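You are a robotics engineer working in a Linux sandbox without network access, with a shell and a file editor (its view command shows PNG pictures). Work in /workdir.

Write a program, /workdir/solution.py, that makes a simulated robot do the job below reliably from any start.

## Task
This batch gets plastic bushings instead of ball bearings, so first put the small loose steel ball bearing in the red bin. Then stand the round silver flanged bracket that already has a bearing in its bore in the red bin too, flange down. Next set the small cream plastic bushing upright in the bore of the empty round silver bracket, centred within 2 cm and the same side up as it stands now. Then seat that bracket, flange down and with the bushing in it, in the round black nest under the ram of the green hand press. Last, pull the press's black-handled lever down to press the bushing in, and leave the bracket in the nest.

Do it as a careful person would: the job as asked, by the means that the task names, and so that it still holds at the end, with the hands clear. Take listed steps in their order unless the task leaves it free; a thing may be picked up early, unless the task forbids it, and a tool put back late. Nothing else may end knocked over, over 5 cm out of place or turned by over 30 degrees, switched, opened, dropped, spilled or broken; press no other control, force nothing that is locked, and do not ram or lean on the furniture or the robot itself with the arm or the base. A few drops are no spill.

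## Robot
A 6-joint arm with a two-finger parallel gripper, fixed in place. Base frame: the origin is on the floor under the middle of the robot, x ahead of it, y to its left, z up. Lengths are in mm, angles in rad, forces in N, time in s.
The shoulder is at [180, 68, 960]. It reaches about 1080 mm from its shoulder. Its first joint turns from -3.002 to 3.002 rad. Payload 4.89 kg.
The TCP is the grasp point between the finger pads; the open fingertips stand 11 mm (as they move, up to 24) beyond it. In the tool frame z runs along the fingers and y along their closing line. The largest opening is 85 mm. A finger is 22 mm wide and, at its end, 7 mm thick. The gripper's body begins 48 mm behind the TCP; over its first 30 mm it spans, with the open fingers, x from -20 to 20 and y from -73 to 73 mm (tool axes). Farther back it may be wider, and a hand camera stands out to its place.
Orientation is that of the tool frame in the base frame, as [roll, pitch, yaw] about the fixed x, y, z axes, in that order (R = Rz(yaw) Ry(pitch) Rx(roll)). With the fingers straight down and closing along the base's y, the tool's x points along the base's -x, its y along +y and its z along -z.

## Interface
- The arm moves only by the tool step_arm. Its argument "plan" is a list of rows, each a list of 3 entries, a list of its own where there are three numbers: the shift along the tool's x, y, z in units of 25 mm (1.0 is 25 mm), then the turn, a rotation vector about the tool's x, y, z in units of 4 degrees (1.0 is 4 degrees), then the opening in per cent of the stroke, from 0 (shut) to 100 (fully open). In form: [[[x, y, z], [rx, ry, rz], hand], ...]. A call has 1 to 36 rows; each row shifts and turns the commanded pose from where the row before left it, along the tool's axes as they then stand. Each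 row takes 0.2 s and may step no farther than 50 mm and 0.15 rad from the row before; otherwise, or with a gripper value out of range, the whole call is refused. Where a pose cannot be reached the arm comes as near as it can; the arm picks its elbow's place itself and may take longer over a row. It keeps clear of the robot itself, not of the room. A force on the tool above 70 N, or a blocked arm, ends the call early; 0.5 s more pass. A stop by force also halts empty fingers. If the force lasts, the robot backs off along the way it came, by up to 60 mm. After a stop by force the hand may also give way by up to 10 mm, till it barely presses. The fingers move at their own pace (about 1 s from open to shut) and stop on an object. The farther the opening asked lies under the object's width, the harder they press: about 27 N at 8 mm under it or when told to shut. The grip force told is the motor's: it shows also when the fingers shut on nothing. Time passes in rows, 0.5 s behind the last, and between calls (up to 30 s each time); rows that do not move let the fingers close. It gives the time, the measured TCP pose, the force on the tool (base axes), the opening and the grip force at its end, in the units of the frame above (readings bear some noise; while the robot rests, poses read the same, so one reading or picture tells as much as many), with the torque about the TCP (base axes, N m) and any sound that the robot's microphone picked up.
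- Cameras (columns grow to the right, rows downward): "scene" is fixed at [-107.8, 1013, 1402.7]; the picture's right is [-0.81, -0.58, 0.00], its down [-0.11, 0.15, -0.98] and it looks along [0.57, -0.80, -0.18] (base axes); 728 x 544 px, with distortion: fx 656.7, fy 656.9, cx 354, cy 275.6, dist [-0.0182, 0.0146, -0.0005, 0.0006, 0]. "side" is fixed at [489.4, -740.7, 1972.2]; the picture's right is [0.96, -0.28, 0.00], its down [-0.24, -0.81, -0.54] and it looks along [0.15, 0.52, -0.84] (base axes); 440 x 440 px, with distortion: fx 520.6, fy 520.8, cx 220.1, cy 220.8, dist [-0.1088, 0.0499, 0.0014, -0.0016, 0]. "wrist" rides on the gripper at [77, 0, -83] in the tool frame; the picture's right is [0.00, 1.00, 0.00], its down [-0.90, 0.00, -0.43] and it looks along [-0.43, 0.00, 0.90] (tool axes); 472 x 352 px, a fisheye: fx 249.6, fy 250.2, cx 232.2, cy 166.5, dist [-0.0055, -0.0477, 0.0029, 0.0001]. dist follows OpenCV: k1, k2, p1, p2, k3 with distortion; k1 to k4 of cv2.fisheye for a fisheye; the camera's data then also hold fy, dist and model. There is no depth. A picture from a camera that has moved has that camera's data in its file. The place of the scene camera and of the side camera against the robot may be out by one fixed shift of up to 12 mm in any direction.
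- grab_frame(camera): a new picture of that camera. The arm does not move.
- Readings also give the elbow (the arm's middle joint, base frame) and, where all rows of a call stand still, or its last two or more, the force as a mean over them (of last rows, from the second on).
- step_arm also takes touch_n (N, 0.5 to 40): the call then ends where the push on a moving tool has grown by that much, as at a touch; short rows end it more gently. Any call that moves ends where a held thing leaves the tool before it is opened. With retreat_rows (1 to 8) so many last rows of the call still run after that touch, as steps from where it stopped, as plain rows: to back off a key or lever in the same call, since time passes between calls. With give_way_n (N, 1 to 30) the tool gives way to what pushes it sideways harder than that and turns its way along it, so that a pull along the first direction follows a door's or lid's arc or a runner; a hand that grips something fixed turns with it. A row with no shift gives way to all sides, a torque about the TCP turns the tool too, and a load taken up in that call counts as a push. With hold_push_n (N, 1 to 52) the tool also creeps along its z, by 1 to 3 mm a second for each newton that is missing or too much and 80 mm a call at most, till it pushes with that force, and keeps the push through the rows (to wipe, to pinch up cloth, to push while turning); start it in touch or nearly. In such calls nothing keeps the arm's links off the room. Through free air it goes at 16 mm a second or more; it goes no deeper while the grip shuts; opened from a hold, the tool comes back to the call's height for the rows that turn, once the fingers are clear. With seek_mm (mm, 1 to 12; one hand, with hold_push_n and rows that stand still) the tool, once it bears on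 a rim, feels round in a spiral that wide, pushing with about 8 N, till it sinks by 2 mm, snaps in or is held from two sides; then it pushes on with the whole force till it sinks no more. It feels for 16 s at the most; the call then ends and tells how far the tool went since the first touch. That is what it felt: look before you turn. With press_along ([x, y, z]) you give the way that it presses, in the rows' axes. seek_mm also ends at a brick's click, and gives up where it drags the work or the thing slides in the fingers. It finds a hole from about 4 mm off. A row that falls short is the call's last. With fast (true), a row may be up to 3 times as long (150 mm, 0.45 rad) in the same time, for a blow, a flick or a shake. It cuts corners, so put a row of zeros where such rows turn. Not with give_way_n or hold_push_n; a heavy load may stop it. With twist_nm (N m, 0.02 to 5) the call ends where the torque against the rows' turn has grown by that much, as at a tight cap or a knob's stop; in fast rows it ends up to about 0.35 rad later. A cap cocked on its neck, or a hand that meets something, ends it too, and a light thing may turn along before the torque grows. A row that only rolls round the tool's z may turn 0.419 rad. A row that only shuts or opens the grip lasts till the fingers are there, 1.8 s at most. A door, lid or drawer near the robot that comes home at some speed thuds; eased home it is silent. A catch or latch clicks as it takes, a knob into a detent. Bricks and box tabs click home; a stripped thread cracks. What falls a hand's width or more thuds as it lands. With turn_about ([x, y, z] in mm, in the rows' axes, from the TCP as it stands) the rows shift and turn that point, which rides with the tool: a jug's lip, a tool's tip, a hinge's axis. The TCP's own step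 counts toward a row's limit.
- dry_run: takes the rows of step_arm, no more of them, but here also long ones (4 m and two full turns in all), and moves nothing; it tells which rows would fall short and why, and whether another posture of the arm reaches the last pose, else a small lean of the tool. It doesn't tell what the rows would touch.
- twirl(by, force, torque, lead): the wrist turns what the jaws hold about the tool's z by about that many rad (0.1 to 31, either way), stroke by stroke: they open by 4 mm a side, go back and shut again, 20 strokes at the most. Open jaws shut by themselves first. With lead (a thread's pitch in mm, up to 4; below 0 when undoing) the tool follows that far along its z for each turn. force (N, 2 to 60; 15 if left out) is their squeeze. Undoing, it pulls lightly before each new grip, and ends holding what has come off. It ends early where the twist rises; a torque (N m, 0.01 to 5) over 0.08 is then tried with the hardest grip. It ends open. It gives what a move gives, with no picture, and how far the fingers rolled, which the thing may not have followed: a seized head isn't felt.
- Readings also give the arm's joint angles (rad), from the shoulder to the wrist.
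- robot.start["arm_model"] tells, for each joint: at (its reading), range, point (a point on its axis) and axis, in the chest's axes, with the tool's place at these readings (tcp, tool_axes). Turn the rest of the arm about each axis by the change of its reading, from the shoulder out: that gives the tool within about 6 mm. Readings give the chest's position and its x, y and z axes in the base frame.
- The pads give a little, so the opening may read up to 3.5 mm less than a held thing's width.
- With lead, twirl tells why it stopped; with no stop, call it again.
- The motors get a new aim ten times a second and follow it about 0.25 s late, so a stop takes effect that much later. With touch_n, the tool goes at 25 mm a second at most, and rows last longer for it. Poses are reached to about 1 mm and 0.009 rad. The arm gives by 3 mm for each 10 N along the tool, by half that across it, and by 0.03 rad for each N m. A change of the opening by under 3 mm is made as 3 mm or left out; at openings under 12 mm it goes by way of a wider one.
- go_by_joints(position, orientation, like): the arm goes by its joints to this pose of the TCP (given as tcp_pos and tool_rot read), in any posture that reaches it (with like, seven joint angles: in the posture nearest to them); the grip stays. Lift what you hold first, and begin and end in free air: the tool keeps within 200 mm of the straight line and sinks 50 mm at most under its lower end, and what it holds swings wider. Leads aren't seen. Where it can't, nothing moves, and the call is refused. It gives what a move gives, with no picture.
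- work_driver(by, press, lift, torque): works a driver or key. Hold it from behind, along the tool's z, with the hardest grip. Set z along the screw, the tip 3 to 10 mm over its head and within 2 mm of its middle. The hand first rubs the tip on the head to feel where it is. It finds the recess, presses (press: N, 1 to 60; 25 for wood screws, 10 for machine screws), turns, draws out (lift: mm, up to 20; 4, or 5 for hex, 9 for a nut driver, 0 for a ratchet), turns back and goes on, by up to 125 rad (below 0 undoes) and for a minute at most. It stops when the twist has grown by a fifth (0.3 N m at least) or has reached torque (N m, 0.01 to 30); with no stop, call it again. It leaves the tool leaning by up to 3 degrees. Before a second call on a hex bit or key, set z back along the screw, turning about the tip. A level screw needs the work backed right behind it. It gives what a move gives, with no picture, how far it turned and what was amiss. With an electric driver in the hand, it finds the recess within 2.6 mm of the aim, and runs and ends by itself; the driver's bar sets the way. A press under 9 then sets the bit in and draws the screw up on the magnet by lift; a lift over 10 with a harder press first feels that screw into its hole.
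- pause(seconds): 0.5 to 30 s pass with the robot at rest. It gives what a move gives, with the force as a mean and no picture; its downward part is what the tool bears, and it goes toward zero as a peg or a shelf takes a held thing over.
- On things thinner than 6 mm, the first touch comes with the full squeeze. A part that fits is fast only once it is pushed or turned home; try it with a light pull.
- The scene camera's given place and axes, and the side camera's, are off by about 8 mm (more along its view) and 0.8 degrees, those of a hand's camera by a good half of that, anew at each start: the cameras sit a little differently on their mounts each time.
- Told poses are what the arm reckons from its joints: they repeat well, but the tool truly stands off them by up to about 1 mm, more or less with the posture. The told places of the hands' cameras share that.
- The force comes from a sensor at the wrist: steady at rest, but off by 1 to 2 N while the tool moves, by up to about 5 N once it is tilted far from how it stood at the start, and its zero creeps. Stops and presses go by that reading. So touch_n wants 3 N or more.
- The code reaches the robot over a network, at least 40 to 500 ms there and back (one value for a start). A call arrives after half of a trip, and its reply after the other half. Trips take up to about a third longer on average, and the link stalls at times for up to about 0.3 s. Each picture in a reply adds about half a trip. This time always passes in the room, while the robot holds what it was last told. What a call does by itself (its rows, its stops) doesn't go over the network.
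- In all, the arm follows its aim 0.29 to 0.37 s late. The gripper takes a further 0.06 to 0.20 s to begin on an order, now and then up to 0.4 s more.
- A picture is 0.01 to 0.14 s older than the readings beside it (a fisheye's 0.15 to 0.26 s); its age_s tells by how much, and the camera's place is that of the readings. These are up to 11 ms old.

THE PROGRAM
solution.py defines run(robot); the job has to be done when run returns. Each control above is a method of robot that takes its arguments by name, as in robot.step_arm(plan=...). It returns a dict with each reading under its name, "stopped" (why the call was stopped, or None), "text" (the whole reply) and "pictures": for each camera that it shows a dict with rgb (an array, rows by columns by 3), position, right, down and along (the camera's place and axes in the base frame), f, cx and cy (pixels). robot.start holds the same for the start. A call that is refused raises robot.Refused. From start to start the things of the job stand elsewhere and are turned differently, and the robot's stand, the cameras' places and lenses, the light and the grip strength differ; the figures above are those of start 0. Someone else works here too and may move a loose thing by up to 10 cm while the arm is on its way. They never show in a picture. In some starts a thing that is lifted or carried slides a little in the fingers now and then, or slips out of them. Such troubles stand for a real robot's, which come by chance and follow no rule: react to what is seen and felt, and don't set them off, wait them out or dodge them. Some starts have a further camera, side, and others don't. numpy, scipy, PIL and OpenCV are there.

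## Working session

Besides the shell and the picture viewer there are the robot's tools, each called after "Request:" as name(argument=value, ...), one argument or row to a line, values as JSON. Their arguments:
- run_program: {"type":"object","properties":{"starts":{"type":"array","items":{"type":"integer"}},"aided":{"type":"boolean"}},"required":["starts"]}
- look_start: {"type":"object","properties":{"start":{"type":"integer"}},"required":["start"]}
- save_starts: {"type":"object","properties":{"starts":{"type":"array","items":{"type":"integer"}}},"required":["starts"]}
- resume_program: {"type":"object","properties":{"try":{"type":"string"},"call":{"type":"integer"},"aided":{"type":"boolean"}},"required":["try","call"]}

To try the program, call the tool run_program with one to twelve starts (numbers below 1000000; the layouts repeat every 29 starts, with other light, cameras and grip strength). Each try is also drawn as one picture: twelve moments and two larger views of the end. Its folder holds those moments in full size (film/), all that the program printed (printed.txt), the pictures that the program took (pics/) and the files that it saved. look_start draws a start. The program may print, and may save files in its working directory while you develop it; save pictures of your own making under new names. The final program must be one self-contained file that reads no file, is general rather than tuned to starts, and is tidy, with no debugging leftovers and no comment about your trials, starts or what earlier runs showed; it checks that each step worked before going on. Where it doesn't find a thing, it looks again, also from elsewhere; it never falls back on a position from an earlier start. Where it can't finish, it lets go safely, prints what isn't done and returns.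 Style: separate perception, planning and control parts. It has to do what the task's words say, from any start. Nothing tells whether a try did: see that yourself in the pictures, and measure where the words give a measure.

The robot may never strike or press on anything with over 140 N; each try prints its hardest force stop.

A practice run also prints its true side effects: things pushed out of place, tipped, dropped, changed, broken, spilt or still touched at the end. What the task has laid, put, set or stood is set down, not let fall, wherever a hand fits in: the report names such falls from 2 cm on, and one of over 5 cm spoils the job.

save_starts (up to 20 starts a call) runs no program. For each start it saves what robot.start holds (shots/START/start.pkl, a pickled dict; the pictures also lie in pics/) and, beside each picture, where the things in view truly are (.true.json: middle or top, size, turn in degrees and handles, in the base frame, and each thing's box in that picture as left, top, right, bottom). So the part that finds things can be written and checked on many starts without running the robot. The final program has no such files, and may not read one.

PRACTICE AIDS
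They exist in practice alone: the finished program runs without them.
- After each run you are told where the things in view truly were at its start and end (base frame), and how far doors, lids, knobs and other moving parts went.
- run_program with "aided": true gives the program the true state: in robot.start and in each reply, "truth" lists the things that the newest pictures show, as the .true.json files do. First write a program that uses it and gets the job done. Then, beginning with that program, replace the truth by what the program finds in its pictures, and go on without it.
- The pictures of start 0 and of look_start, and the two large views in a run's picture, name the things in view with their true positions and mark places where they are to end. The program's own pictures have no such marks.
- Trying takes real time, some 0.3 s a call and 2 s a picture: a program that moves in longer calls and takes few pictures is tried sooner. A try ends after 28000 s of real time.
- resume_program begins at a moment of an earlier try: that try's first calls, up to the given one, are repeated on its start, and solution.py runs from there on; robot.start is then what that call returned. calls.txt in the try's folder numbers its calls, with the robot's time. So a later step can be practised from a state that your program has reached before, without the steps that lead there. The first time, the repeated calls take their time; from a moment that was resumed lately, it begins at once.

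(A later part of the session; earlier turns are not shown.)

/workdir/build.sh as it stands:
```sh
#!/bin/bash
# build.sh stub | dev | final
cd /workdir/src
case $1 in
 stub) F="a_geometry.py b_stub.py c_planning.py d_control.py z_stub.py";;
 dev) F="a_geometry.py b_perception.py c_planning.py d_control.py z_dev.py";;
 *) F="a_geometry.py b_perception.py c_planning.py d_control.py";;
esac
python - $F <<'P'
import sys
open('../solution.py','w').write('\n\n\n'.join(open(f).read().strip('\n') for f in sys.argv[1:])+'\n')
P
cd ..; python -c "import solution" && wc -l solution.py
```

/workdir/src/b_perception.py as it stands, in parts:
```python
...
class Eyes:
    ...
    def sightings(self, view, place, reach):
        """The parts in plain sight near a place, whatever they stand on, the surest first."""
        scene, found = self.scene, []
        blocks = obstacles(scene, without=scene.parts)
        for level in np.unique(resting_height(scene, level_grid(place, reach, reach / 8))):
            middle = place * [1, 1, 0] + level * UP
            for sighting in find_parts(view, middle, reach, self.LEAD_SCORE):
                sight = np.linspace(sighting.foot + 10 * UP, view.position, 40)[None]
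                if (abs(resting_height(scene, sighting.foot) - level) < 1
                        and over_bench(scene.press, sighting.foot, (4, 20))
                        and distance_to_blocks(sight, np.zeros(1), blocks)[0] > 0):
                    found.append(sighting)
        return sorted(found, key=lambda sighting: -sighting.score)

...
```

```bash
cd /workdir && cat src/c_planning.py
```

```text
# ======================================================================================
# Planning
# ======================================================================================
# A pose is [x, y, z, heading, tilt, roll] of the TCP. With no tilt the fingers point down;
# a tilt leans them forward along the heading, with the camera trailing below; the roll turns
# the tool about its own axis. Paths run straight in these six numbers, so that a held part
# stays upright between two poses of equal tilt.

FINGERS_DOWN = np.diag([-1.0, 1.0, -1.0])
TRAVEL_MARGIN = 16.0     # room kept around the robot on its way
WORK_MARGIN = 3.0        # room kept around the hand at a part
HOVER = 34.0             # height of the last look over a place
SAFE_HEIGHT = 97.0       # at this height over a place the hand and its load clear the bin
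NEST_HOVER = NEST_RIM + 10
NEST_TILT = 45 * DEG     # keeps the hand clear of both the bench and the ram
GRASP_TILTS = np.array([0, 8, 15, 22, -8, -15, -22, 30, -30, 38, -38, 45]) * DEG
HANDLE_OPENING, HANDLE_STANDOFF = 56.0, 75.0


def make_pose(position, heading, tilt=0.0, roll=0.0):
    return np.array([*position, heading, tilt, roll], float)


def shifted(pose, shift):
    return pose + np.concatenate([shift, np.zeros(3)])


def backed_off(pose, distance):
    return shifted(pose, -distance * tool_axes(pose)[:, 2])


def hover_height(tilt):
    """The height of the last look over a part; a leaning hand looks from higher up."""
    return np.interp(tilt, [15 * DEG, NEST_TILT], [HOVER, SAFE_HEIGHT])


def tool_axes(poses):
    poses = np.asarray(poses)
    angles = poses[..., 3:] * [1, -1, -1]
    return Rotation.from_euler("ZYZ", angles).as_matrix() @ FINGERS_DOWN


def poses_from_axes(positions, axes):
    """Poses for a run of well tilted tool frames, with no jumps in their angles."""
    heading, tilt, roll = Rotation.from_matrix(axes @ FINGERS_DOWN).as_euler("ZYZ").T
    angles = np.column_stack([wrap(heading + np.pi), tilt, wrap(np.pi - roll)])
    return np.hstack([positions, np.unwrap(angles, axis=0)])


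def sample_path(corners, stride, turn):
    """Poses along a path, at most a stride and a turn apart."""
    poses = [corners[0]]
    for start, end in zip(corners, corners[1:]):
        change = end - start
        count = max(np.linalg.norm(change[:3]) / stride, np.abs(change[3:]).sum() / turn, 1)
        poses.extend(np.linspace(start, end, int(np.ceil(count)) + 1)[1:])
    return np.array(poses)


@dataclass
class Hold:
    """A held part: the hand's tilt, the part's foot in the tool's frame, and the opening."""
    kind: Kind
    tilt: float
    in_hand: np.ndarray
    width: float = 0.0

    def pose(self, foot, heading):
        """The pose that puts the part on a given spot."""
        pose = make_pose(foot, heading, self.tilt)
        return shifted(pose, -tool_axes(pose) @ self.in_hand)

    def spheres(self):
        """Spheres that fill the part, in the tool's frame."""
        angles = np.arange(12) * 30 * DEG
        ring = np.column_stack([np.cos(angles), np.sin(angles), np.zeros(12)])
        points = np.vstack([ring * (self.kind.radius - 4) + 4 * UP,
                            ring * 6 + (self.kind.height - 4) * UP])
        points = points @ tool_axes(make_pose(np.zeros(3), 0.0, self.tilt)) + self.in_hand
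        return np.column_stack([points, np.full(len(points), 4.0)])


def planned_hold(kind, tilt, off_middle):
    """A hold that puts the lowest corner of the fingertips at the part's gripping height."""
    corner = 10.0 * np.clip(tilt / (30 * DEG), -1, 1)
    lowest = np.array([corner, 0.0, fingertip_reach(np.mean(kind.widths))])
    rise = kind.tip_height + (11.0 - abs(corner)) * abs(np.sin(tilt))
    upright = tool_axes(make_pose(np.zeros(3), 0.0, tilt))
    return Hold(kind, tilt, lowest + np.array([off_middle, 0.0, -rise]) @ upright)


class Kinematics:
    """The arm in the posture it starts in: elbow up, wrist beside the forearm."""

    def __init__(self, start):
        model = start["arm_model"]
        base, shoulder, _, elbow, wrist, knuckle, flange = np.array(model["point"], float)
        sideways, outward = np.array(model["axis"][1]), -np.array(model["axis"][5])
        self.base = np.array(start["chest position"]) + base
        self.upper_arm = np.linalg.norm(np.cross(elbow - shoulder, sideways))
        self.forearm = np.linalg.norm(np.cross(wrist - elbow, sideways))
        self.offsets = [(point - base) @ sideways for point in (shoulder, elbow, knuckle)]
        self.wrist_link = (flange - knuckle) @ outward
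        self.tool_length = (model["tcp"] - knuckle) @ np.array(model["tool_axes"][2])
        self.limits = np.delete(np.array(model["range"]), 2, axis=0) + [0.12, -0.12]
        self.limits[2, 0] = 0.3                      # elbow short of stretched
        self.limits[4] = 0.35, np.pi - 0.35          # wrist short of its singular line

    def solve(self, poses):
        """Joint angles, whether they are allowed, and spheres that fill the arm's links."""
        axes = tool_axes(poses)
        centre = poses[:, :3] - self.tool_length * axes[:, :, 2] - self.base
        spread = self.offsets[2] / np.maximum(np.hypot(centre[:, 0], centre[:, 1]), 1e-6)
        swing = wrap(np.arctan2(centre[:, 1], centre[:, 0]) - np.arcsin(np.minimum(spread, 1)))
        radial = np.column_stack([np.cos(swing), np.sin(swing), np.zeros(len(swing))])
        sideways = np.cross(UP, radial)
        outward = unit(np.cross(axes[:, :, 2], sideways))
        knuckle = centre - self.wrist_link * outward
        out, high = (knuckle * radial).sum(1), knuckle[:, 2]
        fold = ((out ** 2 + high ** 2 - self.upper_arm ** 2 - self.forearm ** 2)
                / (2 * self.upper_arm * self.forearm))
        bend = np.arccos(np.clip(fold, -1, 1))
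        lean = np.arctan2(out, high) - np.arctan2(
            self.forearm * np.sin(bend), self.upper_arm + self.forearm * np.cos(bend))
        pitch = np.arctan2(-outward[:, 2], (outward * radial).sum(1))
        joints = np.column_stack([
            swing, lean, bend, wrap(lean + bend - pitch - 1.8) + 1.8,
            np.arccos(np.clip((axes[:, :, 2] * sideways).sum(1), -1, 1)),
            np.arctan2((axes[:, :, 1] * outward).sum(1), -(axes[:, :, 0] * outward).sum(1))])
        allowed = ((joints > self.limits[:, 0]) & (joints < self.limits[:, 1])).all(1)
        allowed &= spread < 0.7

        upper = self.upper_arm * (np.sin(lean)[:, None] * radial + np.cos(lean)[:, None] * UP)
        shoulder, elbow = self.offsets[0] * sideways, upper + self.offsets[1] * sideways
        wrist = knuckle + (self.offsets[1] - self.offsets[2]) * sideways
        links = [(shoulder + upper / 2, shoulder + upper, 4, 72), (elbow, elbow, 1, 72),
                 (elbow, wrist + 22 * unit(wrist - elbow), 10, 61),
                 (wrist - 12 * sideways, knuckle + 12 * sideways, 5, 51),
                 (knuckle - 16 * outward, centre + 4 * outward, 4, 50),
                 (centre - 18 * axes[:, :, 2], centre + 20 * axes[:, :, 2], 2, 50)]
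        centres = np.concatenate([np.linspace(a, b, n, axis=1) for a, b, n, _ in links], axis=1)
        radii = np.concatenate([np.full(n, radius) for _, _, n, radius in links])
        return joints, allowed, centres + self.base, radii

    def is_smooth(self, poses):
        """Whether no joint jumps between poses that follow each other closely."""
        return np.abs(np.diff(self.solve(poses)[0], axis=0)).max(initial=0) <= 0.45

    def unwound(self, pose, like):
        """The same pose, its angles chosen so that the last joint need not pass its stop."""
        joints = self.solve(np.array([pose, like]))[0]
        pose = pose.copy()
        pose[5] = like[5] + wrap(pose[5] - like[5])
        wound = [q[5] - q[0] + p[3] - p[5] for q, p in zip(joints, (pose, like))]
        pose[3] -= 2 * np.pi * np.round((wound[0] - wound[1]) / (2 * np.pi))
        return pose

    def bearing_of(self, point):
        """The heading that points from the robot to a place."""
        return np.arctan2(point[1] - self.base[1], point[0] - self.base[0])


class Planner:
    """Chooses grasps, places and ways that the arm reaches with room to spare."""

    def __init__(self, kinematics, scene):
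        self.arm, self.scene = kinematics, scene
        self.random = np.random.default_rng(0)
        self.padding = 0.0       # more room around the arm's links, once they have been blocked
        self.variety = 0.0       # how far to stray from the best choice, once that has failed

    def room(self, poses, spheres, blocks, floor=None):
        """The least gap around the robot at each pose; far below zero where out of reach."""
        poses = np.atleast_2d(poses)
        gaps = np.full(len(poses), -1000.0)
        _, allowed, links, link_radii = self.arm.solve(poses)
        for chosen in np.array_split(np.flatnonzero(allowed), 1 + allowed.sum() // 400):
            if not len(chosen):
                continue
            hand = (poses[chosen, None, :3]
                    + spheres[:, :3] @ tool_axes(poses[chosen]).transpose(0, 2, 1))
            centres = np.concatenate([hand, links[chosen]], axis=1)
            radii = np.concatenate([spheres[:, 3], link_radii + self.padding])
            gap = distance_to_blocks(centres, radii, blocks)
            to_forearm = np.linalg.norm(hand[:, ::6, None] - links[chosen, None, :13], axis=3)
            gap = np.minimum(gap, to_forearm.min((1, 2)) - 80)
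            headroom = centres[..., 2] - radii - BENCH_Z
            if floor is None:
                headroom = headroom[:, radii > 10]
            gaps[chosen] = np.minimum(gap, headroom.min(1) + (floor or 0.0))
        return gaps

    def room_along(self, corners, spheres, blocks):
        poses = sample_path(corners, 12.0, 0.08)
        return self.room(poses, spheres, blocks).min() if self.arm.is_smooth(poses) else -1000.0

    def room_in_descent(self, poses, spheres, blocks, heights):
        """The least gap on the way straight down to each pose."""
        gaps = self.room(poses, spheres, blocks)
        for height in heights:
            open_ = gaps > 0
            if open_.any():
                above = shifted(poses[open_], height * UP)
                gaps[open_] = np.minimum(gaps[open_], self.room(above, spheres, blocks))
        return gaps

    def merit(self, poses, gaps, enough=14.0):
        """Favours room, then an upright hand, a bent elbow and an unwound wrist."""
        joints = self.arm.solve(poses)[0]
        merit = (np.minimum(gaps, enough) - 0.12 * np.abs(poses[:, 4]) / DEG
                 - 14 * np.maximum(0.65 - joints[:, 2], 0) - 0.7 * np.abs(joints[:, 5]))
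        merit += self.random.normal(0, self.variety, len(poses))
        return np.where(gaps >= WORK_MARGIN, merit, -np.inf)

    # ---- ways ----

    def lifted_clear(self, pose, spheres, blocks):
        """The lowest pose straight over this one that has room to travel."""
        stack = np.array([shifted(pose, height * UP) for height in np.arange(0, 170, 8.0)])
        gaps = self.room(stack, spheres, blocks, floor=0.0)
        blocked = np.flatnonzero(gaps < min(gaps[0], WORK_MARGIN) - 2)
        gaps = np.minimum(gaps[:blocked[0]] if len(blocked) else gaps, TRAVEL_MARGIN + 3)
        best = int(np.argmax(gaps - 0.5 * np.arange(len(gaps))))
        return stack[best], gaps[best]

    def way(self, start, goal, spheres, loaded=False):
        """Corners of a free path from one pose to another; a load is kept low and over the bench."""
        blocks, goal = obstacles(self.scene), self.arm.unwound(goal, start)
        ends = [self.lifted_clear(pose, spheres, blocks) for pose in (start, goal)]
        (first, first_gap), (last, last_gap) = ends
        if last_gap < WORK_MARGIN:
            raise OutOfReach("the place is out of reach")

        def length(corners):
            steps = np.diff(corners, axis=0)
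            return np.linalg.norm(steps[:, :3], axis=1).sum() + 12 * (np.abs(steps).sum(1) > 1).sum()

        def overhang(corners):
            depths = self.scene.press.to_local(corners[:, :3])[:, 0]
            return max(BENCH_DEPTH[0] + 25 - depths.min(), depths.max() - BENCH_DEPTH[1] + 25, 0)

        def roomy(poses):
            """Near an end that is tight, less room will do."""
            near = [gap - 1 + 0.05 * np.linalg.norm(poses[:, :3] - end[:3], axis=1)
                    for end, gap in ends]
            usual = np.clip(min(first_gap, last_gap) - 2, 10, TRAVEL_MARGIN)
            margins = np.minimum(np.minimum(*near), usual)
            return (self.room(poses, spheres, blocks, floor=0.0) >= margins).all()

        heads = [[first, *self.low_leg(first, last, spheres, blocks)]] * loaded + [[first]]
        limits = [overhang(np.array([first, last]))] * loaded + [np.inf]
        for limit, detours, head in product(limits, (self.plain_detours, self.random_detours), heads):
            ways = [np.array([*head, *between, last]) for between in detours(head[-1], last)]
            for corners in sorted(ways, key=length):
                if overhang(corners) <= limit + 1 and roomy(corners):
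                    poses = sample_path(corners, 12.0, 0.08)
                    if self.arm.is_smooth(poses) and roomy(poses):
                        return [start, *corners, goal]
        raise OutOfReach("no free way was found")

    def low_leg(self, first, last, spheres, blocks):
        """A level stretch toward a higher pose, as far as there is room, and the rise after it."""
        low = np.linspace(first, last, 30)
        high = low.copy()
        low[:, 2], high[:, 2] = first[2], max(first[2], last[2])
        leeway = bin_leeway(self.scene) if in_bin(self.scene, last[:3]) else []
        gaps = self.room(low, spheres, [*blocks, *leeway], floor=0.0)
        free = np.logical_and.accumulate(gaps >= TRAVEL_MARGIN)
        free &= self.room(high, spheres, blocks) >= TRAVEL_MARGIN
        end = np.flatnonzero(free).max(initial=0)
        return [low[end], high[end]]

    def plain_detours(self, first, last):
        """Ways that rise, draw back from the press and the shelf, or do both."""
        press = self.scene.press

        def moved(pose, height, depth):
            u, v, z = press.to_local(pose[:3])
            return make_pose(press.to_base([min(u, depth), v, max(z, height)]), *pose[3:])

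        yield []
        for height in (0, 835, 865, 895, 930, 980):
            for depth in (np.inf, 40, -20, -62, -120, -200, -280):
                rise, sink = moved(first, height, np.inf), moved(last, height, np.inf)
                out, back = moved(first, height, depth), moved(last, height, depth)
                yield from ([rise, out, back, sink], [rise, out, sink], [rise, back, sink])

    def random_detours(self, first, last):
        for _ in range(250):
            between = [first + share * (last - first) for share in np.sort(self.random.random(2))]
            for pose in between:
                pose[:4] += self.random.normal([0, 0, 60, 0], [130, 130, 80, 0.4])
            yield between

    # ---- grasps and places ----

    def headings(self, hold, foot, without=()):
        """Poses that hold a part on a spot, and their merits."""
        headings = self.arm.bearing_of(foot) + np.arange(-180, 180, 7.5) * DEG
        poses = np.array([hold.pose(foot, heading) for heading in headings])
        blocks = obstacles(self.scene, without=(hold.kind, *without))
        gaps = self.room_in_descent(poses, hand_spheres(hold.kind.opening), blocks,
                                    (15, HOVER, 60, SAFE_HEIGHT))
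        eyes = poses[:, :3] + hover_height(hold.tilt) * UP + tool_axes(poses) @ HAND_CAMERA
        return poses, self.merit(poses, gaps) - self.hidden(foot, eyes, hold.kind.radius + 2)

    def bore_places(self, hold):
        """Poses that hold the bushing as deep in the bracket as the fingers go, and their merits."""
        foot = self.scene.parts[EMPTY] + (BOSS_HEIGHT - BUSHING.tip_height) * UP
        return self.headings(hold, foot, without=(EMPTY,))

    def bin_places(self, hold):
        """Poses that stand a held part on a free spot in the bin, and their merits."""
        kind, scene = hold.kind, self.scene
        span = BIN_INNER - kind.radius - 12
        spots = scene.bin.to_base([(u, v, BIN_FLOOR_Z) for u in np.linspace(-span[0], span[0], 7)
                                   for v in np.linspace(-span[1], span[1], 5)])
        for other, foot in scene.parts.items():
            if other is not kind:
                spots = spots[np.linalg.norm(spots - foot, axis=1) > 46]
        turned = np.array([hold.pose(np.zeros(3), scene.bin.yaw + turn)
                           for turn in np.arange(0, 360, 15) * DEG])
        poses = np.concatenate([shifted(turned, spot) for spot in spots])
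        spheres = np.vstack([hand_spheres(kind.opening), hold.spheres()])
        blocks = obstacles(scene, without=(kind,))
        gaps = self.room_in_descent(poses, spheres, blocks, (40, SAFE_HEIGHT))
        central = np.linalg.norm(scene.bin.to_local(spots)[:, :2], axis=1) < 30
        crowding = np.repeat(8 * central * (kind is BEARING), len(turned))    # the bracket comes next
        return poses, self.merit(poses, gaps, enough=18.0) - crowding

    def place_below(self, hold, start):
        """The pose that stands a held part right under where it is, if there is room."""
        foot = start[:3] + tool_axes(start) @ hold.in_hand
        pose = shifted(start, (resting_height(self.scene, foot) - foot[2]) * UP)
        spheres = np.vstack([hand_spheres(hold.kind.opening), hold.spheres()])
        gap = self.room_along([start, pose], spheres, obstacles(self.scene))
        return pose if gap > 1 and over_bench(self.scene.press, foot, (-25, 0)) else None

    def bench_place(self, hold, start):
        """A pose that stands a held part on an open spot of the bench, before the shelf."""
        spots = self.scene.press.to_base([(u, v, BENCH_Z) for u in (-30, 10, 50)
                                          for v in range(150, 620, 30)])
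        blocks = obstacles(self.scene, without=(hold.kind,))
        gaps = distance_to_blocks(spots[:, None] + 6 * UP, np.zeros(1), blocks, horizon=110.0)
        order = np.argsort(0.03 * np.linalg.norm(spots - start[:3], axis=1) - gaps)
        for spot in spots[order][gaps[order] > hold.kind.radius + 15]:
            pose = self.choose(*self.headings(hold, spot), start)
            if pose is not None:
                return pose
        raise Trouble("there is no open spot on the bench")

    def wrist_turns(self, poses, others):
        """How far the wrist's joints turn, all told, from each pose to each of the others."""
        wrists, other_wrists = (self.arm.solve(group)[0][:, 3:] for group in (poses, others))
        return np.abs(wrists[:, None] - other_wrists).sum(2)

    def choose(self, poses, merits, start):
        """The best of some poses to go to from a given one, or None."""
        merits = merits - 1.5 * self.wrist_turns(poses, start[None])[:, 0]
        return poses[np.argmax(merits)] if np.isfinite(merits.max()) else None

    def grasp(self, kind, places=None, tilts=GRASP_TILTS):
        """The grasp that does best over taking the part, carrying it and setting it down, or None."""
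        best, best_merit = None, -np.inf
        for off_middle, tilt in product((0, 5, -5), tilts):
            if off_middle and abs(tilt) > 20 * DEG:
                continue
            hold = planned_hold(kind, tilt, off_middle)
            poses, merits = self.headings(hold, self.scene.parts[kind])
            merits = merits - 1.2 * abs(off_middle)
            if places and merits.max() > best_merit:
                goals, goal_merits = places(hold)
                merits = np.max(np.minimum(merits[:, None], goal_merits)
                                - 1.5 * self.wrist_turns(poses, goals), axis=1)
            if merits.max() > best_merit:
                best, best_merit = poses[np.argmax(merits)], merits.max()
        return best

    def nest_approach(self, hold):
        """Poses beside the press, seated in the nest, and drawn back from it."""
        press, spheres = self.scene.press, hand_spheres(FITTED.opening)
        blocks = obstacles(self.scene, without=(FITTED,))
        best, best_merit = None, -np.inf
        for offset, entry in product(np.arange(-60, 31, 10) * DEG, np.array([95, 125, 180]) * DEG):
            heading = press.yaw + offset
            seated = hold.pose(press.to_base([0, 0, NEST_Z]), heading)
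            over = shifted(seated, NEST_HOVER * UP)
            beside = shifted(over, turn_z(press.yaw + entry) @ [105, 0, 0])
            away = shifted(over, turn_z(heading) @ [-125, 0, 8])
            if self.room_along([seated, over, away], spheres, blocks) > WORK_MARGIN:
                gap = self.room_along([beside, over], spheres, blocks)
                merit = self.merit(seated[None], np.array([gap]))[0] - 3 * abs(offset) - 4 * entry
                if merit > best_merit:
                    best, best_merit = np.array([beside, seated, away]), merit
        if best is None:
            raise Trouble("the hand cannot reach the nest")
        return best

    def lever_arc(self, angles, around, slant, flip):
        """Poses that turn with the handle, with one finger before it and one behind."""
        press = self.scene.press
        swings = Rotation.from_rotvec(np.outer(LEVER_LEAN - angles, [0, 1, 0])).as_matrix()
        pointing = turn_z(-around) @ [np.sin(slant), 0.0, -np.cos(slant)]
        closing = turn_z(-around) @ [0.0, flip, 0.0]
        grip = np.column_stack([np.cross(closing, pointing), closing, pointing])
        positions = press.to_base(LEVER_PIVOT + swings @ (HANDLE_REACH * UP + 2 * pointing))
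        return poses_from_axes(positions, turn_z(press.yaw) @ swings @ grip)

    def lever_grip(self):
        """How far round the handle, how slanted and which side up the hand holds it."""
        blocks, spheres = obstacles(self.scene, lever=False), hand_spheres(HANDLE_OPENING)
        best, best_merit = None, -np.inf
        for grip in product(np.arange(35, 76, 5) * DEG, np.arange(70, 91, 5) * DEG, (1, -1)):
            arc = self.lever_arc(np.linspace(0, LEVER_TRAVEL, 11), *grip)
            corners = np.array([backed_off(arc[0], HANDLE_STANDOFF), *arc])
            joints, allowed = self.arm.solve(corners)[:2]
            merit = grip[0] + 1.5 * min(joints[:, 2].min(), 0.7) + np.sin(joints[:, 4]).min()
            merit -= max(np.abs(joints[:, 5]).max() - 2.5, 0)
            if allowed.all() and merit > best_merit:
                if self.room_along(corners, spheres, blocks) > 12:
                    best, best_merit = grip, merit
        if best is None:
            raise Trouble("the arm cannot follow the lever")
        return best

    # ---- places to look from ----

    def hidden(self, target, eyes, radius):
        """How far tall things reach into the view of a round place, from each of some eyes."""
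        blocks = obstacles(self.scene, without=self.scene.parts)
        tall = blocks[blocks[:, 2] + blocks[:, 5] > target[2] + 20]
        sight = np.linspace(target + 4 * UP, eyes, 30, axis=1)[:, 1:]
        return np.maximum(radius - distance_to_blocks(sight, np.zeros(1), tall), 0)

    def viewpoint(self, target, distance, spheres, tilts, slope, turn):
        """A pose with a clear view down on a place, at about a given slope and heading."""
        offsets, tilts, aims = np.array(list(product(
            np.arange(-150, 151, 15) * DEG, tilts, np.arange(5, 36, 10) * DEG))).T
        headings, slopes = self.scene.press.yaw + turn + offsets, tilts + aims
        eyes = target + distance * np.column_stack([
            -np.sin(slopes) * np.cos(headings), -np.sin(slopes) * np.sin(headings), np.cos(slopes)])
        poses = np.column_stack([eyes, headings, tilts, np.zeros(len(eyes))])
        poses[:, :3] -= tool_axes(poses) @ HAND_CAMERA

        blocks = obstacles(self.scene, without=self.scene.parts)
        costs = np.abs(offsets) + 2 * np.abs(slopes - slope) + np.abs(tilts)
        costs += 0.15 * self.hidden(target, eyes, 26)
        costs += self.random.normal(0, 0.2 * self.variety, len(costs))
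        costs[self.room(poses, spheres, blocks, floor=0.0) < TRAVEL_MARGIN + 4] = np.inf
        if np.isinf(costs.min()):
            raise OutOfReach("there is no place to look from")
        return poses[np.argmin(costs)]

    def lookouts(self):
        """Places on the bench to search, each with a heading to look at it from."""
        spots = [(70, 150), (70, 340), (70, 530), (20, -170), (70, 720), (210, 480), (210, 250),
                 (170, 60), (50, -350)]
        return [(self.scene.press.to_base([u, v, BENCH_Z]), turn * DEG)
                for turn in (0, 70, -70) for u, v in spots]

    def overview(self):
        """A pose well clear of everything, with the press and the bench's edge in sight."""
        return make_pose(self.scene.press.to_base([-200, 200, 1170]), self.scene.press.yaw)
```

```bash
cd /workdir && cat src/d_control.py src/z_dev.py
```

```text
# ======================================================================================
# Control
# ======================================================================================

MAX_ROWS, ROW_SHIFT, ROW_TURN = 36, 25.0, 4 * DEG
TRAVEL_STRIDE, CARRY_STRIDE, GUARDED_STRIDE, FEELING_STRIDE = 38.0, 24.0, 5.0, 1.5
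DEAD_BAND, DEAD_TURN = 1.2, 0.006      # how far the arm may rest from the pose it was told
GUARD_FORCE, TOUCH_FORCE, PRESS_FORCE = 7.0, 4.0, 26.0
CLOSE_LOOK, WIDE_LOOK, NEST_LOOK = 205.0, 330.0, 260.0
HANDLE_WIDTHS = (22.0, 33.0)
LEVER_FREE, LEVER_PRESSING, LEVER_END = 80, 86, 94      # degrees; the ram meets the bushing at 87
ATTEMPTS, MOST_LEADS = 8, 20


class Arm:
    """Drives the robot along paths, and keeps track of the pose that it was last told."""

    def __init__(self, robot):
        self.robot, self.reading = robot, robot.start
        self.told_position, self.told_axes = self.position, self.axes
        self.pose = make_pose(self.position, np.arctan2(-self.axes[1, 0], -self.axes[0, 0]))
        self.trail = self.pose[None]
        self.trim = np.zeros(3)
        self.opening = self.width

    @property
    def position(self):
        return np.array(self.reading["tcp_pos"], float)

    @property
    def axes(self):
        return Rotation.from_euler("xyz", self.reading["tool_rot"]).as_matrix()

    @property
    def width(self):
        return self.reading["gripper_width"]

    def send(self, poses, **options):
        """One call of the robot, with a row for each pose. Tells why it was stopped, if it was."""
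        rows, grip = [], float(np.clip(100 * self.opening / STROKE, 0, 100))
        position, axes = self.told_position, self.told_axes
        for target, turned in zip(poses[:, :3] + self.trim, tool_axes(poses)):
            turn = Rotation.from_matrix(axes.T @ turned).as_rotvec()
            shift = axes.T @ (target - position)
            rows.append([np.round(shift / ROW_SHIFT, 6).tolist(),
                         np.round(turn / ROW_TURN, 6).tolist(), grip])
            position, axes = target, turned
        try:
            self.reading = self.robot.step_arm(plan=rows, **options)
        except self.robot.Refused as refusal:
            raise Trouble(f"a move was refused: {refusal}") from refusal
        if self.reading["stopped"]:
            self.take_stock(sample_path([self.pose, *poses], 2.0, 0.01))
        else:
            self.pose = poses[-1]
            self.reckon(position, axes)
        return self.reading["stopped"]

    def reckon(self, position, axes):
        """Keep the told pose within the arm's dead band of the measured one."""
        slack = position - self.position
        twist = Rotation.from_matrix(self.axes.T @ axes).as_rotvec()
        band = DEAD_BAND + 0.3 * np.linalg.norm(self.reading["ft_force"])
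        turn = DEAD_TURN + 0.03 * np.linalg.norm(self.reading["ft_torque"])
        self.told_position = self.position + unit(slack) * min(np.linalg.norm(slack), band)
        twist = unit(twist) * min(np.linalg.norm(twist), turn)
        self.told_axes = self.axes @ Rotation.from_rotvec(twist).as_matrix()

    def nearest(self, path):
        """The index of the pose on a path that the tool is nearest to."""
        return int(np.argmin(np.linalg.norm(path[:, :3] - self.position, axis=1)
                             + 200 * np.linalg.norm(tool_axes(path) - self.axes, axis=(1, 2))))

    def take_stock(self, path):
        """After a stop, go on from where the tool got to."""
        self.told_position, self.told_axes, self.trim = self.position, self.axes, np.zeros(3)
        self.trail = path[:self.nearest(path) + 1]
        self.pose = make_pose(self.position, *self.trail[-1, 3:])

    def follow(self, corners, stride=TRAVEL_STRIDE, touch=None, smooth=False):
        """Move through the corners. With a touch force, tells whether a touch ended the move."""
        poses, corners = [self.pose], [self.pose, *corners]
        for start, end in zip(corners, corners[1:]):
            if np.abs(end - start).max() > 1e-6:
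                poses.extend(sample_path([start, end], stride, 0.12)[1:])
                poses.extend([] if smooth else [end])
        poses = np.array([*poses, corners[-1]])
        options = {"touch_n": touch} if touch else {}
        for first in range(0, len(poses), MAX_ROWS):
            stopped = self.send(poses[first:first + MAX_ROWS], **options)
            if not stopped:
                continue
            if touch and "as much as was asked" in stopped:
                return True
            if "left the tool" in stopped:
                raise Trouble("the fingers have lost their hold")
            self.send(self.trail[:-30:-4])
            raise Blocked(stopped)
        return False

    def approach(self, *corners):
        """Move slowly through what should be free air, and back if the hand meets something."""
        for corner in corners:
            start = self.pose
            if self.follow([corner], GUARDED_STRIDE, touch=GUARD_FORCE):
                self.follow([start], 2 * GUARDED_STRIDE)
                raise Trouble("the hand met something")

    def rise(self, height, stride=2 * GUARDED_STRIDE):
        self.follow([shifted(self.pose, height * UP)], stride)

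    def settle(self):
        """Take up what the arm falls short of its pose, for the moves that follow."""
        for _ in range(2):
            miss = self.pose[:3] - self.position
            if np.linalg.norm(miss[:2]) > 0.3:
                self.trim = np.clip(self.trim + miss * [1, 1, 0], -2.0, 2.0)
                self.follow([])

    def set_opening(self, opening):
        if abs(opening - self.opening) > 1:
            self.opening = opening
            self.send(self.pose[None])

    def shot(self):
        """A picture of the hand camera, taken when the arm has come to rest."""
        self.send(np.array([self.pose] * 2))
        picture = self.robot.grab_frame(camera="wrist")["pictures"]["wrist"]
        return Shot(picture, self.position, self.axes, self.width)


class Worker:
    """Moves about, looks for things, takes them and sets them down."""

    def __init__(self, robot):
        self.arm, self.scene = Arm(robot), Scene()
        self.planner = Planner(Kinematics(robot.start), self.scene)
        self.eyes = Eyes(self.scene)
        self.hold = None

    # ---- moving ----

    def load_spheres(self):
        return self.hold.spheres() if self.hold else np.zeros((0, 4))

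    def spheres(self):
        return np.vstack([hand_spheres(self.arm.width), self.load_spheres()])

    def travel(self, goal):
        """Go to a pose by a free way. Returns the whole turns that its angles were changed by."""
        arm = self.arm
        *free, end = self.planner.way(arm.pose, goal, self.spheres(), bool(self.hold))
        arm.trim = np.zeros(3)
        arm.follow(free, CARRY_STRIDE if self.hold else TRAVEL_STRIDE)
        if np.abs(end - arm.pose).max() > 1e-6:
            arm.approach(end)
        self.check_hold()
        return end - goal

    def check_way_down(self, pose, without):
        """Make sure that nothing has come into the way since it was planned."""
        blocks = obstacles(self.scene, without)
        if (self.eyes.stray_red is not None
                or self.planner.room_along([self.arm.pose, pose], self.spheres(), blocks) < 1):
            raise Trouble("the way down is no longer free")

    # ---- looking ----

    def shot(self):
        return self.eyes.keep(self.arm.shot())

    def look(self):
        """Take a picture; each one also tells where the bin stands now."""
        view = self.eyes.view(self.shot(), self.load_spheres())
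        self.check_hold()
        self.eyes.watch_bin(view)
        return view

    def go_to_see(self, place, distance, slope=15 * DEG, turn=0.0):
        tilts = [self.hold.tilt] if self.hold else np.array([0, 15, 30, 45]) * DEG
        self.travel(self.planner.viewpoint(place, distance, self.spheres(), tilts, slope, turn))

    def scan(self, place, turn):
        """Look over a stretch of the bench. Returns places where parts may stand."""
        self.go_to_see(place, WIDE_LOOK, 20 * DEG, turn)
        return [sighting.foot for sighting in self.eyes.sightings(self.look(), place, 230)]

    def inspect(self, place, expected=()):
        """Note which part stands at a place. Returns places near it where others may stand."""
        if place[2] > BIN_FLOOR_Z:
            self.go_to_see(place, NEST_LOOK, 40 * DEG)
        else:
            self.go_to_see(place, CLOSE_LOOK)
        view = self.look()
        self.eyes.identify(view, place, expected)
        if any(kind in self.scene.parts for kind in expected):
            return []
        return [sighting.foot for sighting in self.eyes.sightings(view, place, 115)]

    def search(self, wanted, leads, lookouts):
        """Follow up leads, and look over the bench for more, till one of the wanted parts is known."""
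        parts, inspected = self.scene.parts, []
        while not any(kind in parts for kind in wanted):
            leads = [lead for lead in leads if all(np.linalg.norm(lead - place) > 15
                                                   for place in [*parts.values(), *inspected])]
            if not leads and not lookouts or len(inspected) > MOST_LEADS:
                raise NotFound(f"the {wanted[0].label} was not found")
            try:
                if leads:
                    inspected.append(leads[0])
                    leads += self.inspect(leads[0])
                else:
                    leads = self.scan(*lookouts.pop(0))
            except OutOfReach:
                continue
        return leads

    def locate(self, *wanted):
        """Measure a part from close by, and search for it if it is not where it was."""
        parts, leads, lookouts = self.scene.parts, [], self.planner.lookouts()
        for last in [parts.pop(kind) for kind in wanted if kind in parts][:1]:
            leads = self.inspect(last, wanted)
            lookouts = [(last, 0.0), (last, 90 * DEG), *lookouts]
        self.search(wanted, leads, lookouts)

    def find_bin(self):
        """Where the place of the bin is in doubt, look at it from above."""
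        for place, turn in self.planner.lookouts()[::2]:
            red = self.eyes.stray_red
            if self.scene.bin and red is None:
                return
            self.go_to_see(place if red is None else red, 280, 10 * DEG, turn)
            self.look()
        raise NotFound("the bin was not found")

    # ---- taking and setting down ----

    def hold_lost(self):
        return self.hold and self.arm.width < self.hold.width - 4

    def check_hold(self):
        if self.hold_lost():
            raise Trouble("the fingers have lost their hold")

    def take(self, kind, grasp):
        """Close in on a part, look at it again, grip it and lift it."""
        arm, parts = self.arm, self.scene.parts
        if grasp is None:
            raise Trouble(f"the hand has no room to take the {kind.label}")
        hover = hover_height(grasp[4]) * UP
        arm.set_opening(kind.opening)
        grasp = grasp + self.travel(shifted(grasp, SAFE_HEIGHT * UP))
        arm.approach(shifted(grasp, hover))
        foot = self.eyes.measure(self.look(), kind)
        grasp, parts[kind] = shifted(grasp, foot - parts[kind]), foot
        self.check_way_down(grasp, without=(kind,))
        arm.follow([shifted(grasp, hover)], GUARDED_STRIDE)
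        arm.approach(grasp)
        in_hand = arm.axes.T @ (foot - arm.position) * [1, 0, 1]
        arm.set_opening(0.0)
        if not kind.widths[0] <= arm.width <= kind.widths[1]:
            arm.set_opening(kind.opening)
            raise Trouble(f"the fingers missed the {kind.label}")
        self.hold = Hold(kind, grasp[4], in_hand, arm.width)
        del parts[kind]
        arm.rise(14, GUARDED_STRIDE)
        self.check_hold()

    def feel_down(self, pose, start):
        """Lower the held part gently from a height over a pose; returns the height of the touch."""
        arm, near = self.arm, shifted(pose, start * UP)
        touched = (arm.pose[2] > near[2] + 1 and arm.follow([near], GUARDED_STRIDE, GUARD_FORCE)
                   or arm.follow([shifted(pose, -7 * UP)], FEELING_STRIDE, TOUCH_FORCE))
        self.check_hold()
        if not touched:
            raise Trouble("nothing was felt under the part")
        return arm.position[2] - pose[2]

    def feel_for_seat(self, pose, start, seated, step):
        """Lower the held part into a seat. Where it lands high, try around for a lower spot."""
        def height_at(spot):
            self.arm.rise(pose[2] + start - self.arm.pose[2], GUARDED_STRIDE)
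            self.arm.follow([shifted(spot, start * UP)], GUARDED_STRIDE)
            self.arm.settle()
            return self.feel_down(spot, start)

        turns = pose[3] + np.array([0, 180, 90, 270, 45, 225, 135, 315]) * DEG
        spots, heights = [pose, *(shifted(pose, turn_z(turn) @ [step, 0, 0]) for turn in turns)], []
        for spot in spots:
            heights.append(height_at(spot))
            if heights[-1] <= seated or np.ptp(heights) > 4:
                break
        lowest = int(np.argmin(heights))
        return heights[-1] if lowest == len(heights) - 1 else height_at(spots[lowest])

    def let_go(self):
        """Open the fingers, and note the part under where it was held."""
        arm, hold, self.hold = self.arm, self.hold, None
        foot = arm.position + arm.axes @ hold.in_hand
        foot[2] = resting_height(self.scene, foot)
        self.scene.parts[hold.kind] = foot
        arm.set_opening(hold.kind.opening)

    def set_aside(self, pose=None):
        """Stand the held part on an open spot of the bench, or at a pose right below."""
        if pose is None:
            pose = self.planner.bench_place(self.hold, self.arm.pose)
            pose = pose + self.travel(shifted(pose, HOVER * UP))
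        self.feel_down(pose, 12)
        self.let_go()
        self.arm.rise(SAFE_HEIGHT)

    def tend_slipped_part(self):
        """Open the fingers if the part has left them; if they still have its top, set it down."""
        arm, hold = self.arm, self.hold
        if self.hold_lost() and arm.width < 8:
            self.let_go()
        elif self.hold_lost():
            hold.width = arm.width
            hold.in_hand -= arm.axes.T @ ((BOSS_HEIGHT - hold.kind.tip_height) * UP)
            self.set_aside(self.planner.place_below(hold, arm.pose))


class Job(Worker):
    """The steps of the job. Each one checks its result and can be tried again."""

    def find_station(self):
        """Find the press, and with it the bench; then measure it from nearer and nearer."""
        arm, eyes, scene = self.arm, self.eyes, self.scene
        arm.set_opening(STROKE)
        if not scene.press:
            self.look_round()
        self.travel(self.planner.overview())
        eyes.press_shots = [self.shot()]
        press = scene.press
        scene.press, score = find_press(eyes.view(eyes.press_shots[0]), press.origin, 70, 4,
                                        press.yaw + np.arange(-7, 8) * DEG)
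        if score < 0.5:
            scene.press = press
            raise Trouble("the press does not show well")
        for slope, turn in np.array([(40, 0), (35, -60)]) * DEG:
            self.go_to_see(scene.press.to_base([0, 0, NEST_Z]), NEST_LOOK + 10, slope, turn)
            eyes.press_shots.append(self.shot())
        eyes.measure_station()

    def look_round(self):
        """Look for the press from high up, turning the arm about its foot till it shows."""
        arm, foot = self.arm, self.planner.arm.base * [1, 1, 0]
        start, turned = arm.pose, 0
        for turn in (0, 30, 60, 90, -30, -60, 0):
            arm.follow([make_pose(foot + turn_z(angle) @ (start[:3] - foot), start[3] + angle)
                        for angle in np.linspace(turned, turn, 9) * DEG], smooth=True)
            press, score = find_press(self.eyes.view(self.shot()), foot, 1150, 10,
                                      np.arange(0, 360, 5) * DEG)
            turned = turn
            if score > 0.55:
                self.scene.press = press
                return
        raise NotFound("the press was not found")

    def survey(self):
        """Find the bin and all four parts."""
        lookouts = self.planner.lookouts()
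        leads = [lead for lookout in lookouts[:3] for lead in self.scan(*lookout)]
        self.find_bin()
        lookouts = lookouts[3:]
        for kind in KINDS:
            leads = self.search((kind,), leads, lookouts)
        self.eyes.measure_station()

    def put_in_bin(self, kind):
        arm, planner, scene = self.arm, self.planner, self.scene
        self.find_bin()
        if not self.hold:
            self.locate(kind)
            grasp = planner.grasp(kind, planner.bin_places)
            if grasp is None and in_bin(scene, scene.parts[kind]):
                return
            self.take(kind, grasp)
        pose = planner.choose(*planner.bin_places(self.hold), arm.pose)
        if pose is None:
            self.set_aside()
            raise Trouble("the hand has no room in the bin")
        pose = pose + self.travel(shifted(pose, SAFE_HEIGHT * UP))
        self.look()
        if not self.eyes.bin_in_sight:
            self.eyes.stray_red = scene.bin.origin + BIN_RIM_Z * UP
        if not in_bin(scene, arm.position + arm.axes @ self.hold.in_hand):
            raise Trouble("the bin has moved")
        self.check_way_down(pose, without=())
        if self.feel_down(pose, 12) > 20:
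            raise Trouble("something is in the way in the bin")
        self.let_go()
        arm.rise(SAFE_HEIGHT)
        self.locate(kind)
        if not in_bin(scene, scene.parts[kind]):
            raise Trouble(f"the {kind.label} is not in the bin")

    def fit_bushing(self):
        arm, planner, parts = self.arm, self.planner, self.scene.parts
        self.locate(EMPTY, FITTED)
        if FITTED in parts:
            parts.pop(BUSHING, None)
            return
        self.find_bin()
        if not self.hold:
            self.locate(BUSHING)
            self.take(BUSHING, planner.grasp(BUSHING, planner.bore_places))
        pose = planner.choose(*planner.bore_places(self.hold), arm.pose)
        if pose is None:
            self.set_aside()
            raise Trouble("the hand has no room at the empty bracket")
        pose = pose + self.travel(shifted(pose, HOVER * UP))
        foot = self.eyes.measure(self.look(), EMPTY)
        pose, parts[EMPTY] = shifted(pose, foot - parts[EMPTY]), foot
        self.check_way_down(pose, without=(EMPTY,))
        arm.follow([shifted(pose, HOVER * UP)], GUARDED_STRIDE)
        arm.approach(shifted(pose, 17 * UP))
        if self.feel_for_seat(pose, 17, seated=5.0, step=1.3) > 5.0:
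            raise Trouble("the bushing does not go into the bore")
        self.let_go()
        del parts[BUSHING]
        arm.rise(SAFE_HEIGHT)
        self.locate(EMPTY, FITTED)
        if FITTED not in parts:
            raise Trouble("the bushing is not in the bore")

    def bracket_in_nest(self):
        """Look at the bracket; tells whether it sits in the nest."""
        self.locate(FITTED, EMPTY)
        if FITTED not in self.scene.parts:
            raise Undone("the bushing has left the bracket")
        return np.linalg.norm(self.scene.press.to_local(self.scene.parts[FITTED])[:2]) < 8

    def seat_bracket(self):
        arm, planner = self.arm, self.planner
        if not self.hold:
            if self.bracket_in_nest():
                return
            self.find_bin()
            grasp = planner.grasp(FITTED, tilts=[NEST_TILT])
            self.take(FITTED, planner.grasp(FITTED) if grasp is None else grasp)
        if self.hold.tilt != NEST_TILT:
            self.set_aside()
            raise Trouble("the bracket had to be moved to where the hand has room")
        poses = planner.nest_approach(self.hold)
        _, seated, away = poses + self.travel(poses[0])
        arm.approach(shifted(seated, NEST_HOVER * UP))
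        self.feel_for_seat(seated, NEST_HOVER, seated=3.5, step=3.5)
        self.let_go()
        lifted = shifted(arm.pose, 9 * UP)
        arm.follow([lifted, backed_off(lifted, 25), away], GUARDED_STRIDE)
        if not self.bracket_in_nest():
            raise Trouble("the bracket is not in the nest")

    def pull_lever(self):
        arm, planner = self.arm, self.planner
        arc = planner.lever_arc(np.arange(LEVER_END + 1) * DEG, *planner.lever_grip())
        arm.set_opening(HANDLE_OPENING)
        arc += self.travel(backed_off(arc[0], HANDLE_STANDOFF))
        standoff = arm.pose
        arm.approach(arc[0])
        try:
            arm.set_opening(0.0)
            self.check_handle()
            arm.follow(arc[4:LEVER_FREE + 1:4], CARRY_STRIDE, smooth=True)
            arm.follow(arc[LEVER_FREE + 1:], 2.5, touch=PRESS_FORCE, smooth=True)
            self.check_handle()
            if arm.nearest(arc) < LEVER_PRESSING:
                raise Trouble("the lever stopped short")
        finally:
            arm.follow([*arc[:arm.nearest(arc)][::-4], arc[0]], CARRY_STRIDE, smooth=True)
            arm.set_opening(HANDLE_OPENING)
            arm.follow([standoff], 2 * GUARDED_STRIDE)
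        if not self.bracket_in_nest():
            raise Undone("the bracket has left the nest")

    def check_handle(self):
        if not HANDLE_WIDTHS[0] < self.arm.width < HANDLE_WIDTHS[1]:
            raise Trouble("the handle is not in the fingers")

    def recover(self, trouble, count):
        """Get ready to try a step again, with other choices each further time."""
        self.planner.padding += 7 * isinstance(trouble, Blocked)
        self.planner.variety = min(max(count - 1, 0), 3)

    def withdraw(self):
        """Set down what is still held, and take the hand away from the work."""
        self.planner.padding = self.planner.variety = 0.0
        try:
            self.tend_slipped_part()
            if self.hold:
                self.set_aside()
            if self.scene.press:
                self.travel(self.planner.overview())
        except Trouble as trouble:
            print(f"The hand could not withdraw: {trouble}.")


def run(robot):
    job = Job(robot)
    steps = [("find the press", job.find_station),
             ("find the bin and the parts", job.survey),
             ("put the ball bearing in the bin", lambda: job.put_in_bin(BEARING)),
             ("stand the loaded bracket in the bin", lambda: job.put_in_bin(LOADED)),
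             ("set the bushing in the empty bracket", job.fit_bushing),
             ("seat the bracket in the nest", job.seat_bracket),
             ("press the bushing in", job.pull_lever)]
    done, troubles = 0, [0] * len(steps)
    while done < len(steps) and max(troubles) < ATTEMPTS:
        name, step = steps[done]
        try:
            job.tend_slipped_part()
            step()
            done += 1
            job.planner.padding = job.planner.variety = 0.0
        except Trouble as trouble:
            print(f"Trying to {name}: {trouble}.")
            troubles[done] += trouble.attempts_used
            job.recover(trouble, troubles[done])
            done -= isinstance(trouble, Undone)
    job.withdraw()
    left = "; ".join(name for name, _ in steps[done:])
    print(f"Not done: {left}." if left else "The job is done.")
import pickle, sys
NAMES=dict(zip((*KINDS,FITTED),('ball bearing','loaded bearing bracket','drive coupling','bearing bracket','bearing bracket')))
TRUTH={}; LOG=[]; NPIC=[0]; JOB=[]; NOTES=[]
def say(*a): NOTES.append(' '.join(map(str,(len(LOG),*a))))
def note(r):
    seen=set()
    for t in r.get('truth',[]):
        n=t['name']+('_top' if 'top' in t else '')
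        if n in seen or ('moves' in t and 'ball' in n): n+='_2'
        seen.add(n); TRUTH[n]=t
def stack():
    f=sys._getframe(2); out=[]
    while f and f.f_code.co_name!='run':
        if f.f_code.co_name[0]!='<': out.append(f.f_code.co_name)
        f=f.f_back
    return '/'.join(out[::-1])
class Spy:
    def __init__(s,r): s.r=r; s.start=r.start; s.Refused=r.Refused; note(r.start); pickle.dump(r.start,open('start.pkl','wb'))
    def step_arm(s,**k):
        r=s.r.step_arm(**k); note(r); LOG.append(({**{a:b for a,b in r.items() if a not in('text','pictures')},'where':stack()},len(k['plan']),k.get('touch_n')))
        if r['stopped'] and 'as much as' not in r['stopped']: say('STOP',stack(),r['stopped'][:60],r['tcp_pos'])
        return r
    def grab_frame(s,**k):
        r=s.r.grab_frame(**k); note(r); j=JOB[0]; a=j.arm
        pickle.dump(dict(pic=r['pictures']['wrist'],position=a.position,axes=a.axes,width=a.width,tag=stack(),truth=dict(TRUTH),call=len(LOG),held=j.load_spheres(),used=j.eyes.mount,
             now=[t['name'] for t in r.get('truth',[])]),open('p%02d.pkl'%NPIC[0],'wb')); NPIC[0]+=1
        return r
def miss(kind,foot):
    t=TRUTH.get(NAMES[kind]); return None if not t else np.round(foot[:2]-t['centre'][:2],1).tolist()+([('TILT',t['tilt'])] if t['tilt']>3 else [])
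def hook(cls,name,after):
    f=getattr(cls,name)
    def g(s,*a,**k):
        r=f(s,*a,**k); after(s,r,*a); return r
    g.__code__=g.__code__.replace(co_name='<hook>'); setattr(cls,name,g)
hook(Worker,'__init__',lambda s,r,*a:JOB.append(s))
hook(Eyes,'sightings',lambda s,r,v,p,reach:say('p%d'%(NPIC[0]-1),'sight',reach,[(x.kind().label[:3],round(x.score,2),miss(x.kind(),x.foot),np.round(list(x.evidence.values()),1).tolist()[-2:] if reach<30 else '') for x in r]))
hook(Worker,'feel_down',lambda s,r,*a:say('touch',s.hold.kind.label,round(r,1)))
hook(Worker,'take',lambda s,r,k,g:say('took',k.label,s.arm.width,'tilt',round(g[4]/DEG)))
def _st(s,r):
    n=TRUTH.get('line press nest_top')
    say('press',s.scene.press,n and (np.round(s.scene.press.origin[:2]-n['top'][:2],1),round(wrap(s.scene.press.yaw-(n['yaw']+90)*DEG)/DEG,2)),'mount',np.round(s.mount[:3],1),np.round(s.mount[3:]/DEG,2),'tape',s.scene.tape and s.scene.press.to_local(s.scene.tape.origin).round())
hook(Eyes,'measure_station',_st)
hook(Job,'recover',lambda s,r,t,c:say('TROUBLE',t))
hook(Job,'check_handle',lambda s,r:say('handle',s.arm.width,s.arm.reading['ft_force'],TRUTH.get('line press lever',{}).get('now')))
_run=run
def run(robot):
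    try: _run(Spy(robot))
    finally: pickle.dump(LOG,open('log.pkl','wb')); open('notes.txt','w').write('\n'.join(NOTES)+'\n')
```

```bash
cd /workdir && cat ed.py && sed -i 's/sight = np.linspace(sighting.foot + 10 \* UP, view.position, 40)/sight = np.linspace(sighting.foot + 5 * UP, view.position, 40)/' src/b_perception.py && ./build.sh final && awk 'length>100{print FILENAME": "FNR": "length}' src/[a-d]_*[a-z].py | grep -v stub; python -m pyflakes solution.py 2>&1 | head
```

```text
A,B,C,D,Z='src/a_geometry.py','src/b_perception.py','src/c_planning.py','src/d_control.py','src/z_dev.py'
def sub(f,a,b):
    s=open(f).read(); assert s.count(a)==1,(f,a,s.count(a)); open(f,'w').write(s.replace(a,b))
def between(f,a,b,new):
    """replace from the start of a up to (not including) b"""
    s=open(f).read(); assert s.count(a)==1,(f,a,s.count(a)); i=s.index(a); j=s.index(b,i+1); open(f,'w').write(s[:i]+new+s[j:])
1736 solution.py
src/b_perception.py: 32: 103
src/b_perception.py: 148: 101
src/b_perception.py: 149: 103
src/b_perception.py: 154: 102
src/b_perception.py: 209: 105
src/c_planning.py: 227: 101
src/c_planning.py: 236: 101
src/c_planning.py: 252: 102
src/c_planning.py: 308: 101
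src/c_planning.py: 328: 102
src/c_planning.py: 363: 102
src/d_control.py: 201: 103
python3.13: No module named pyflakes
```

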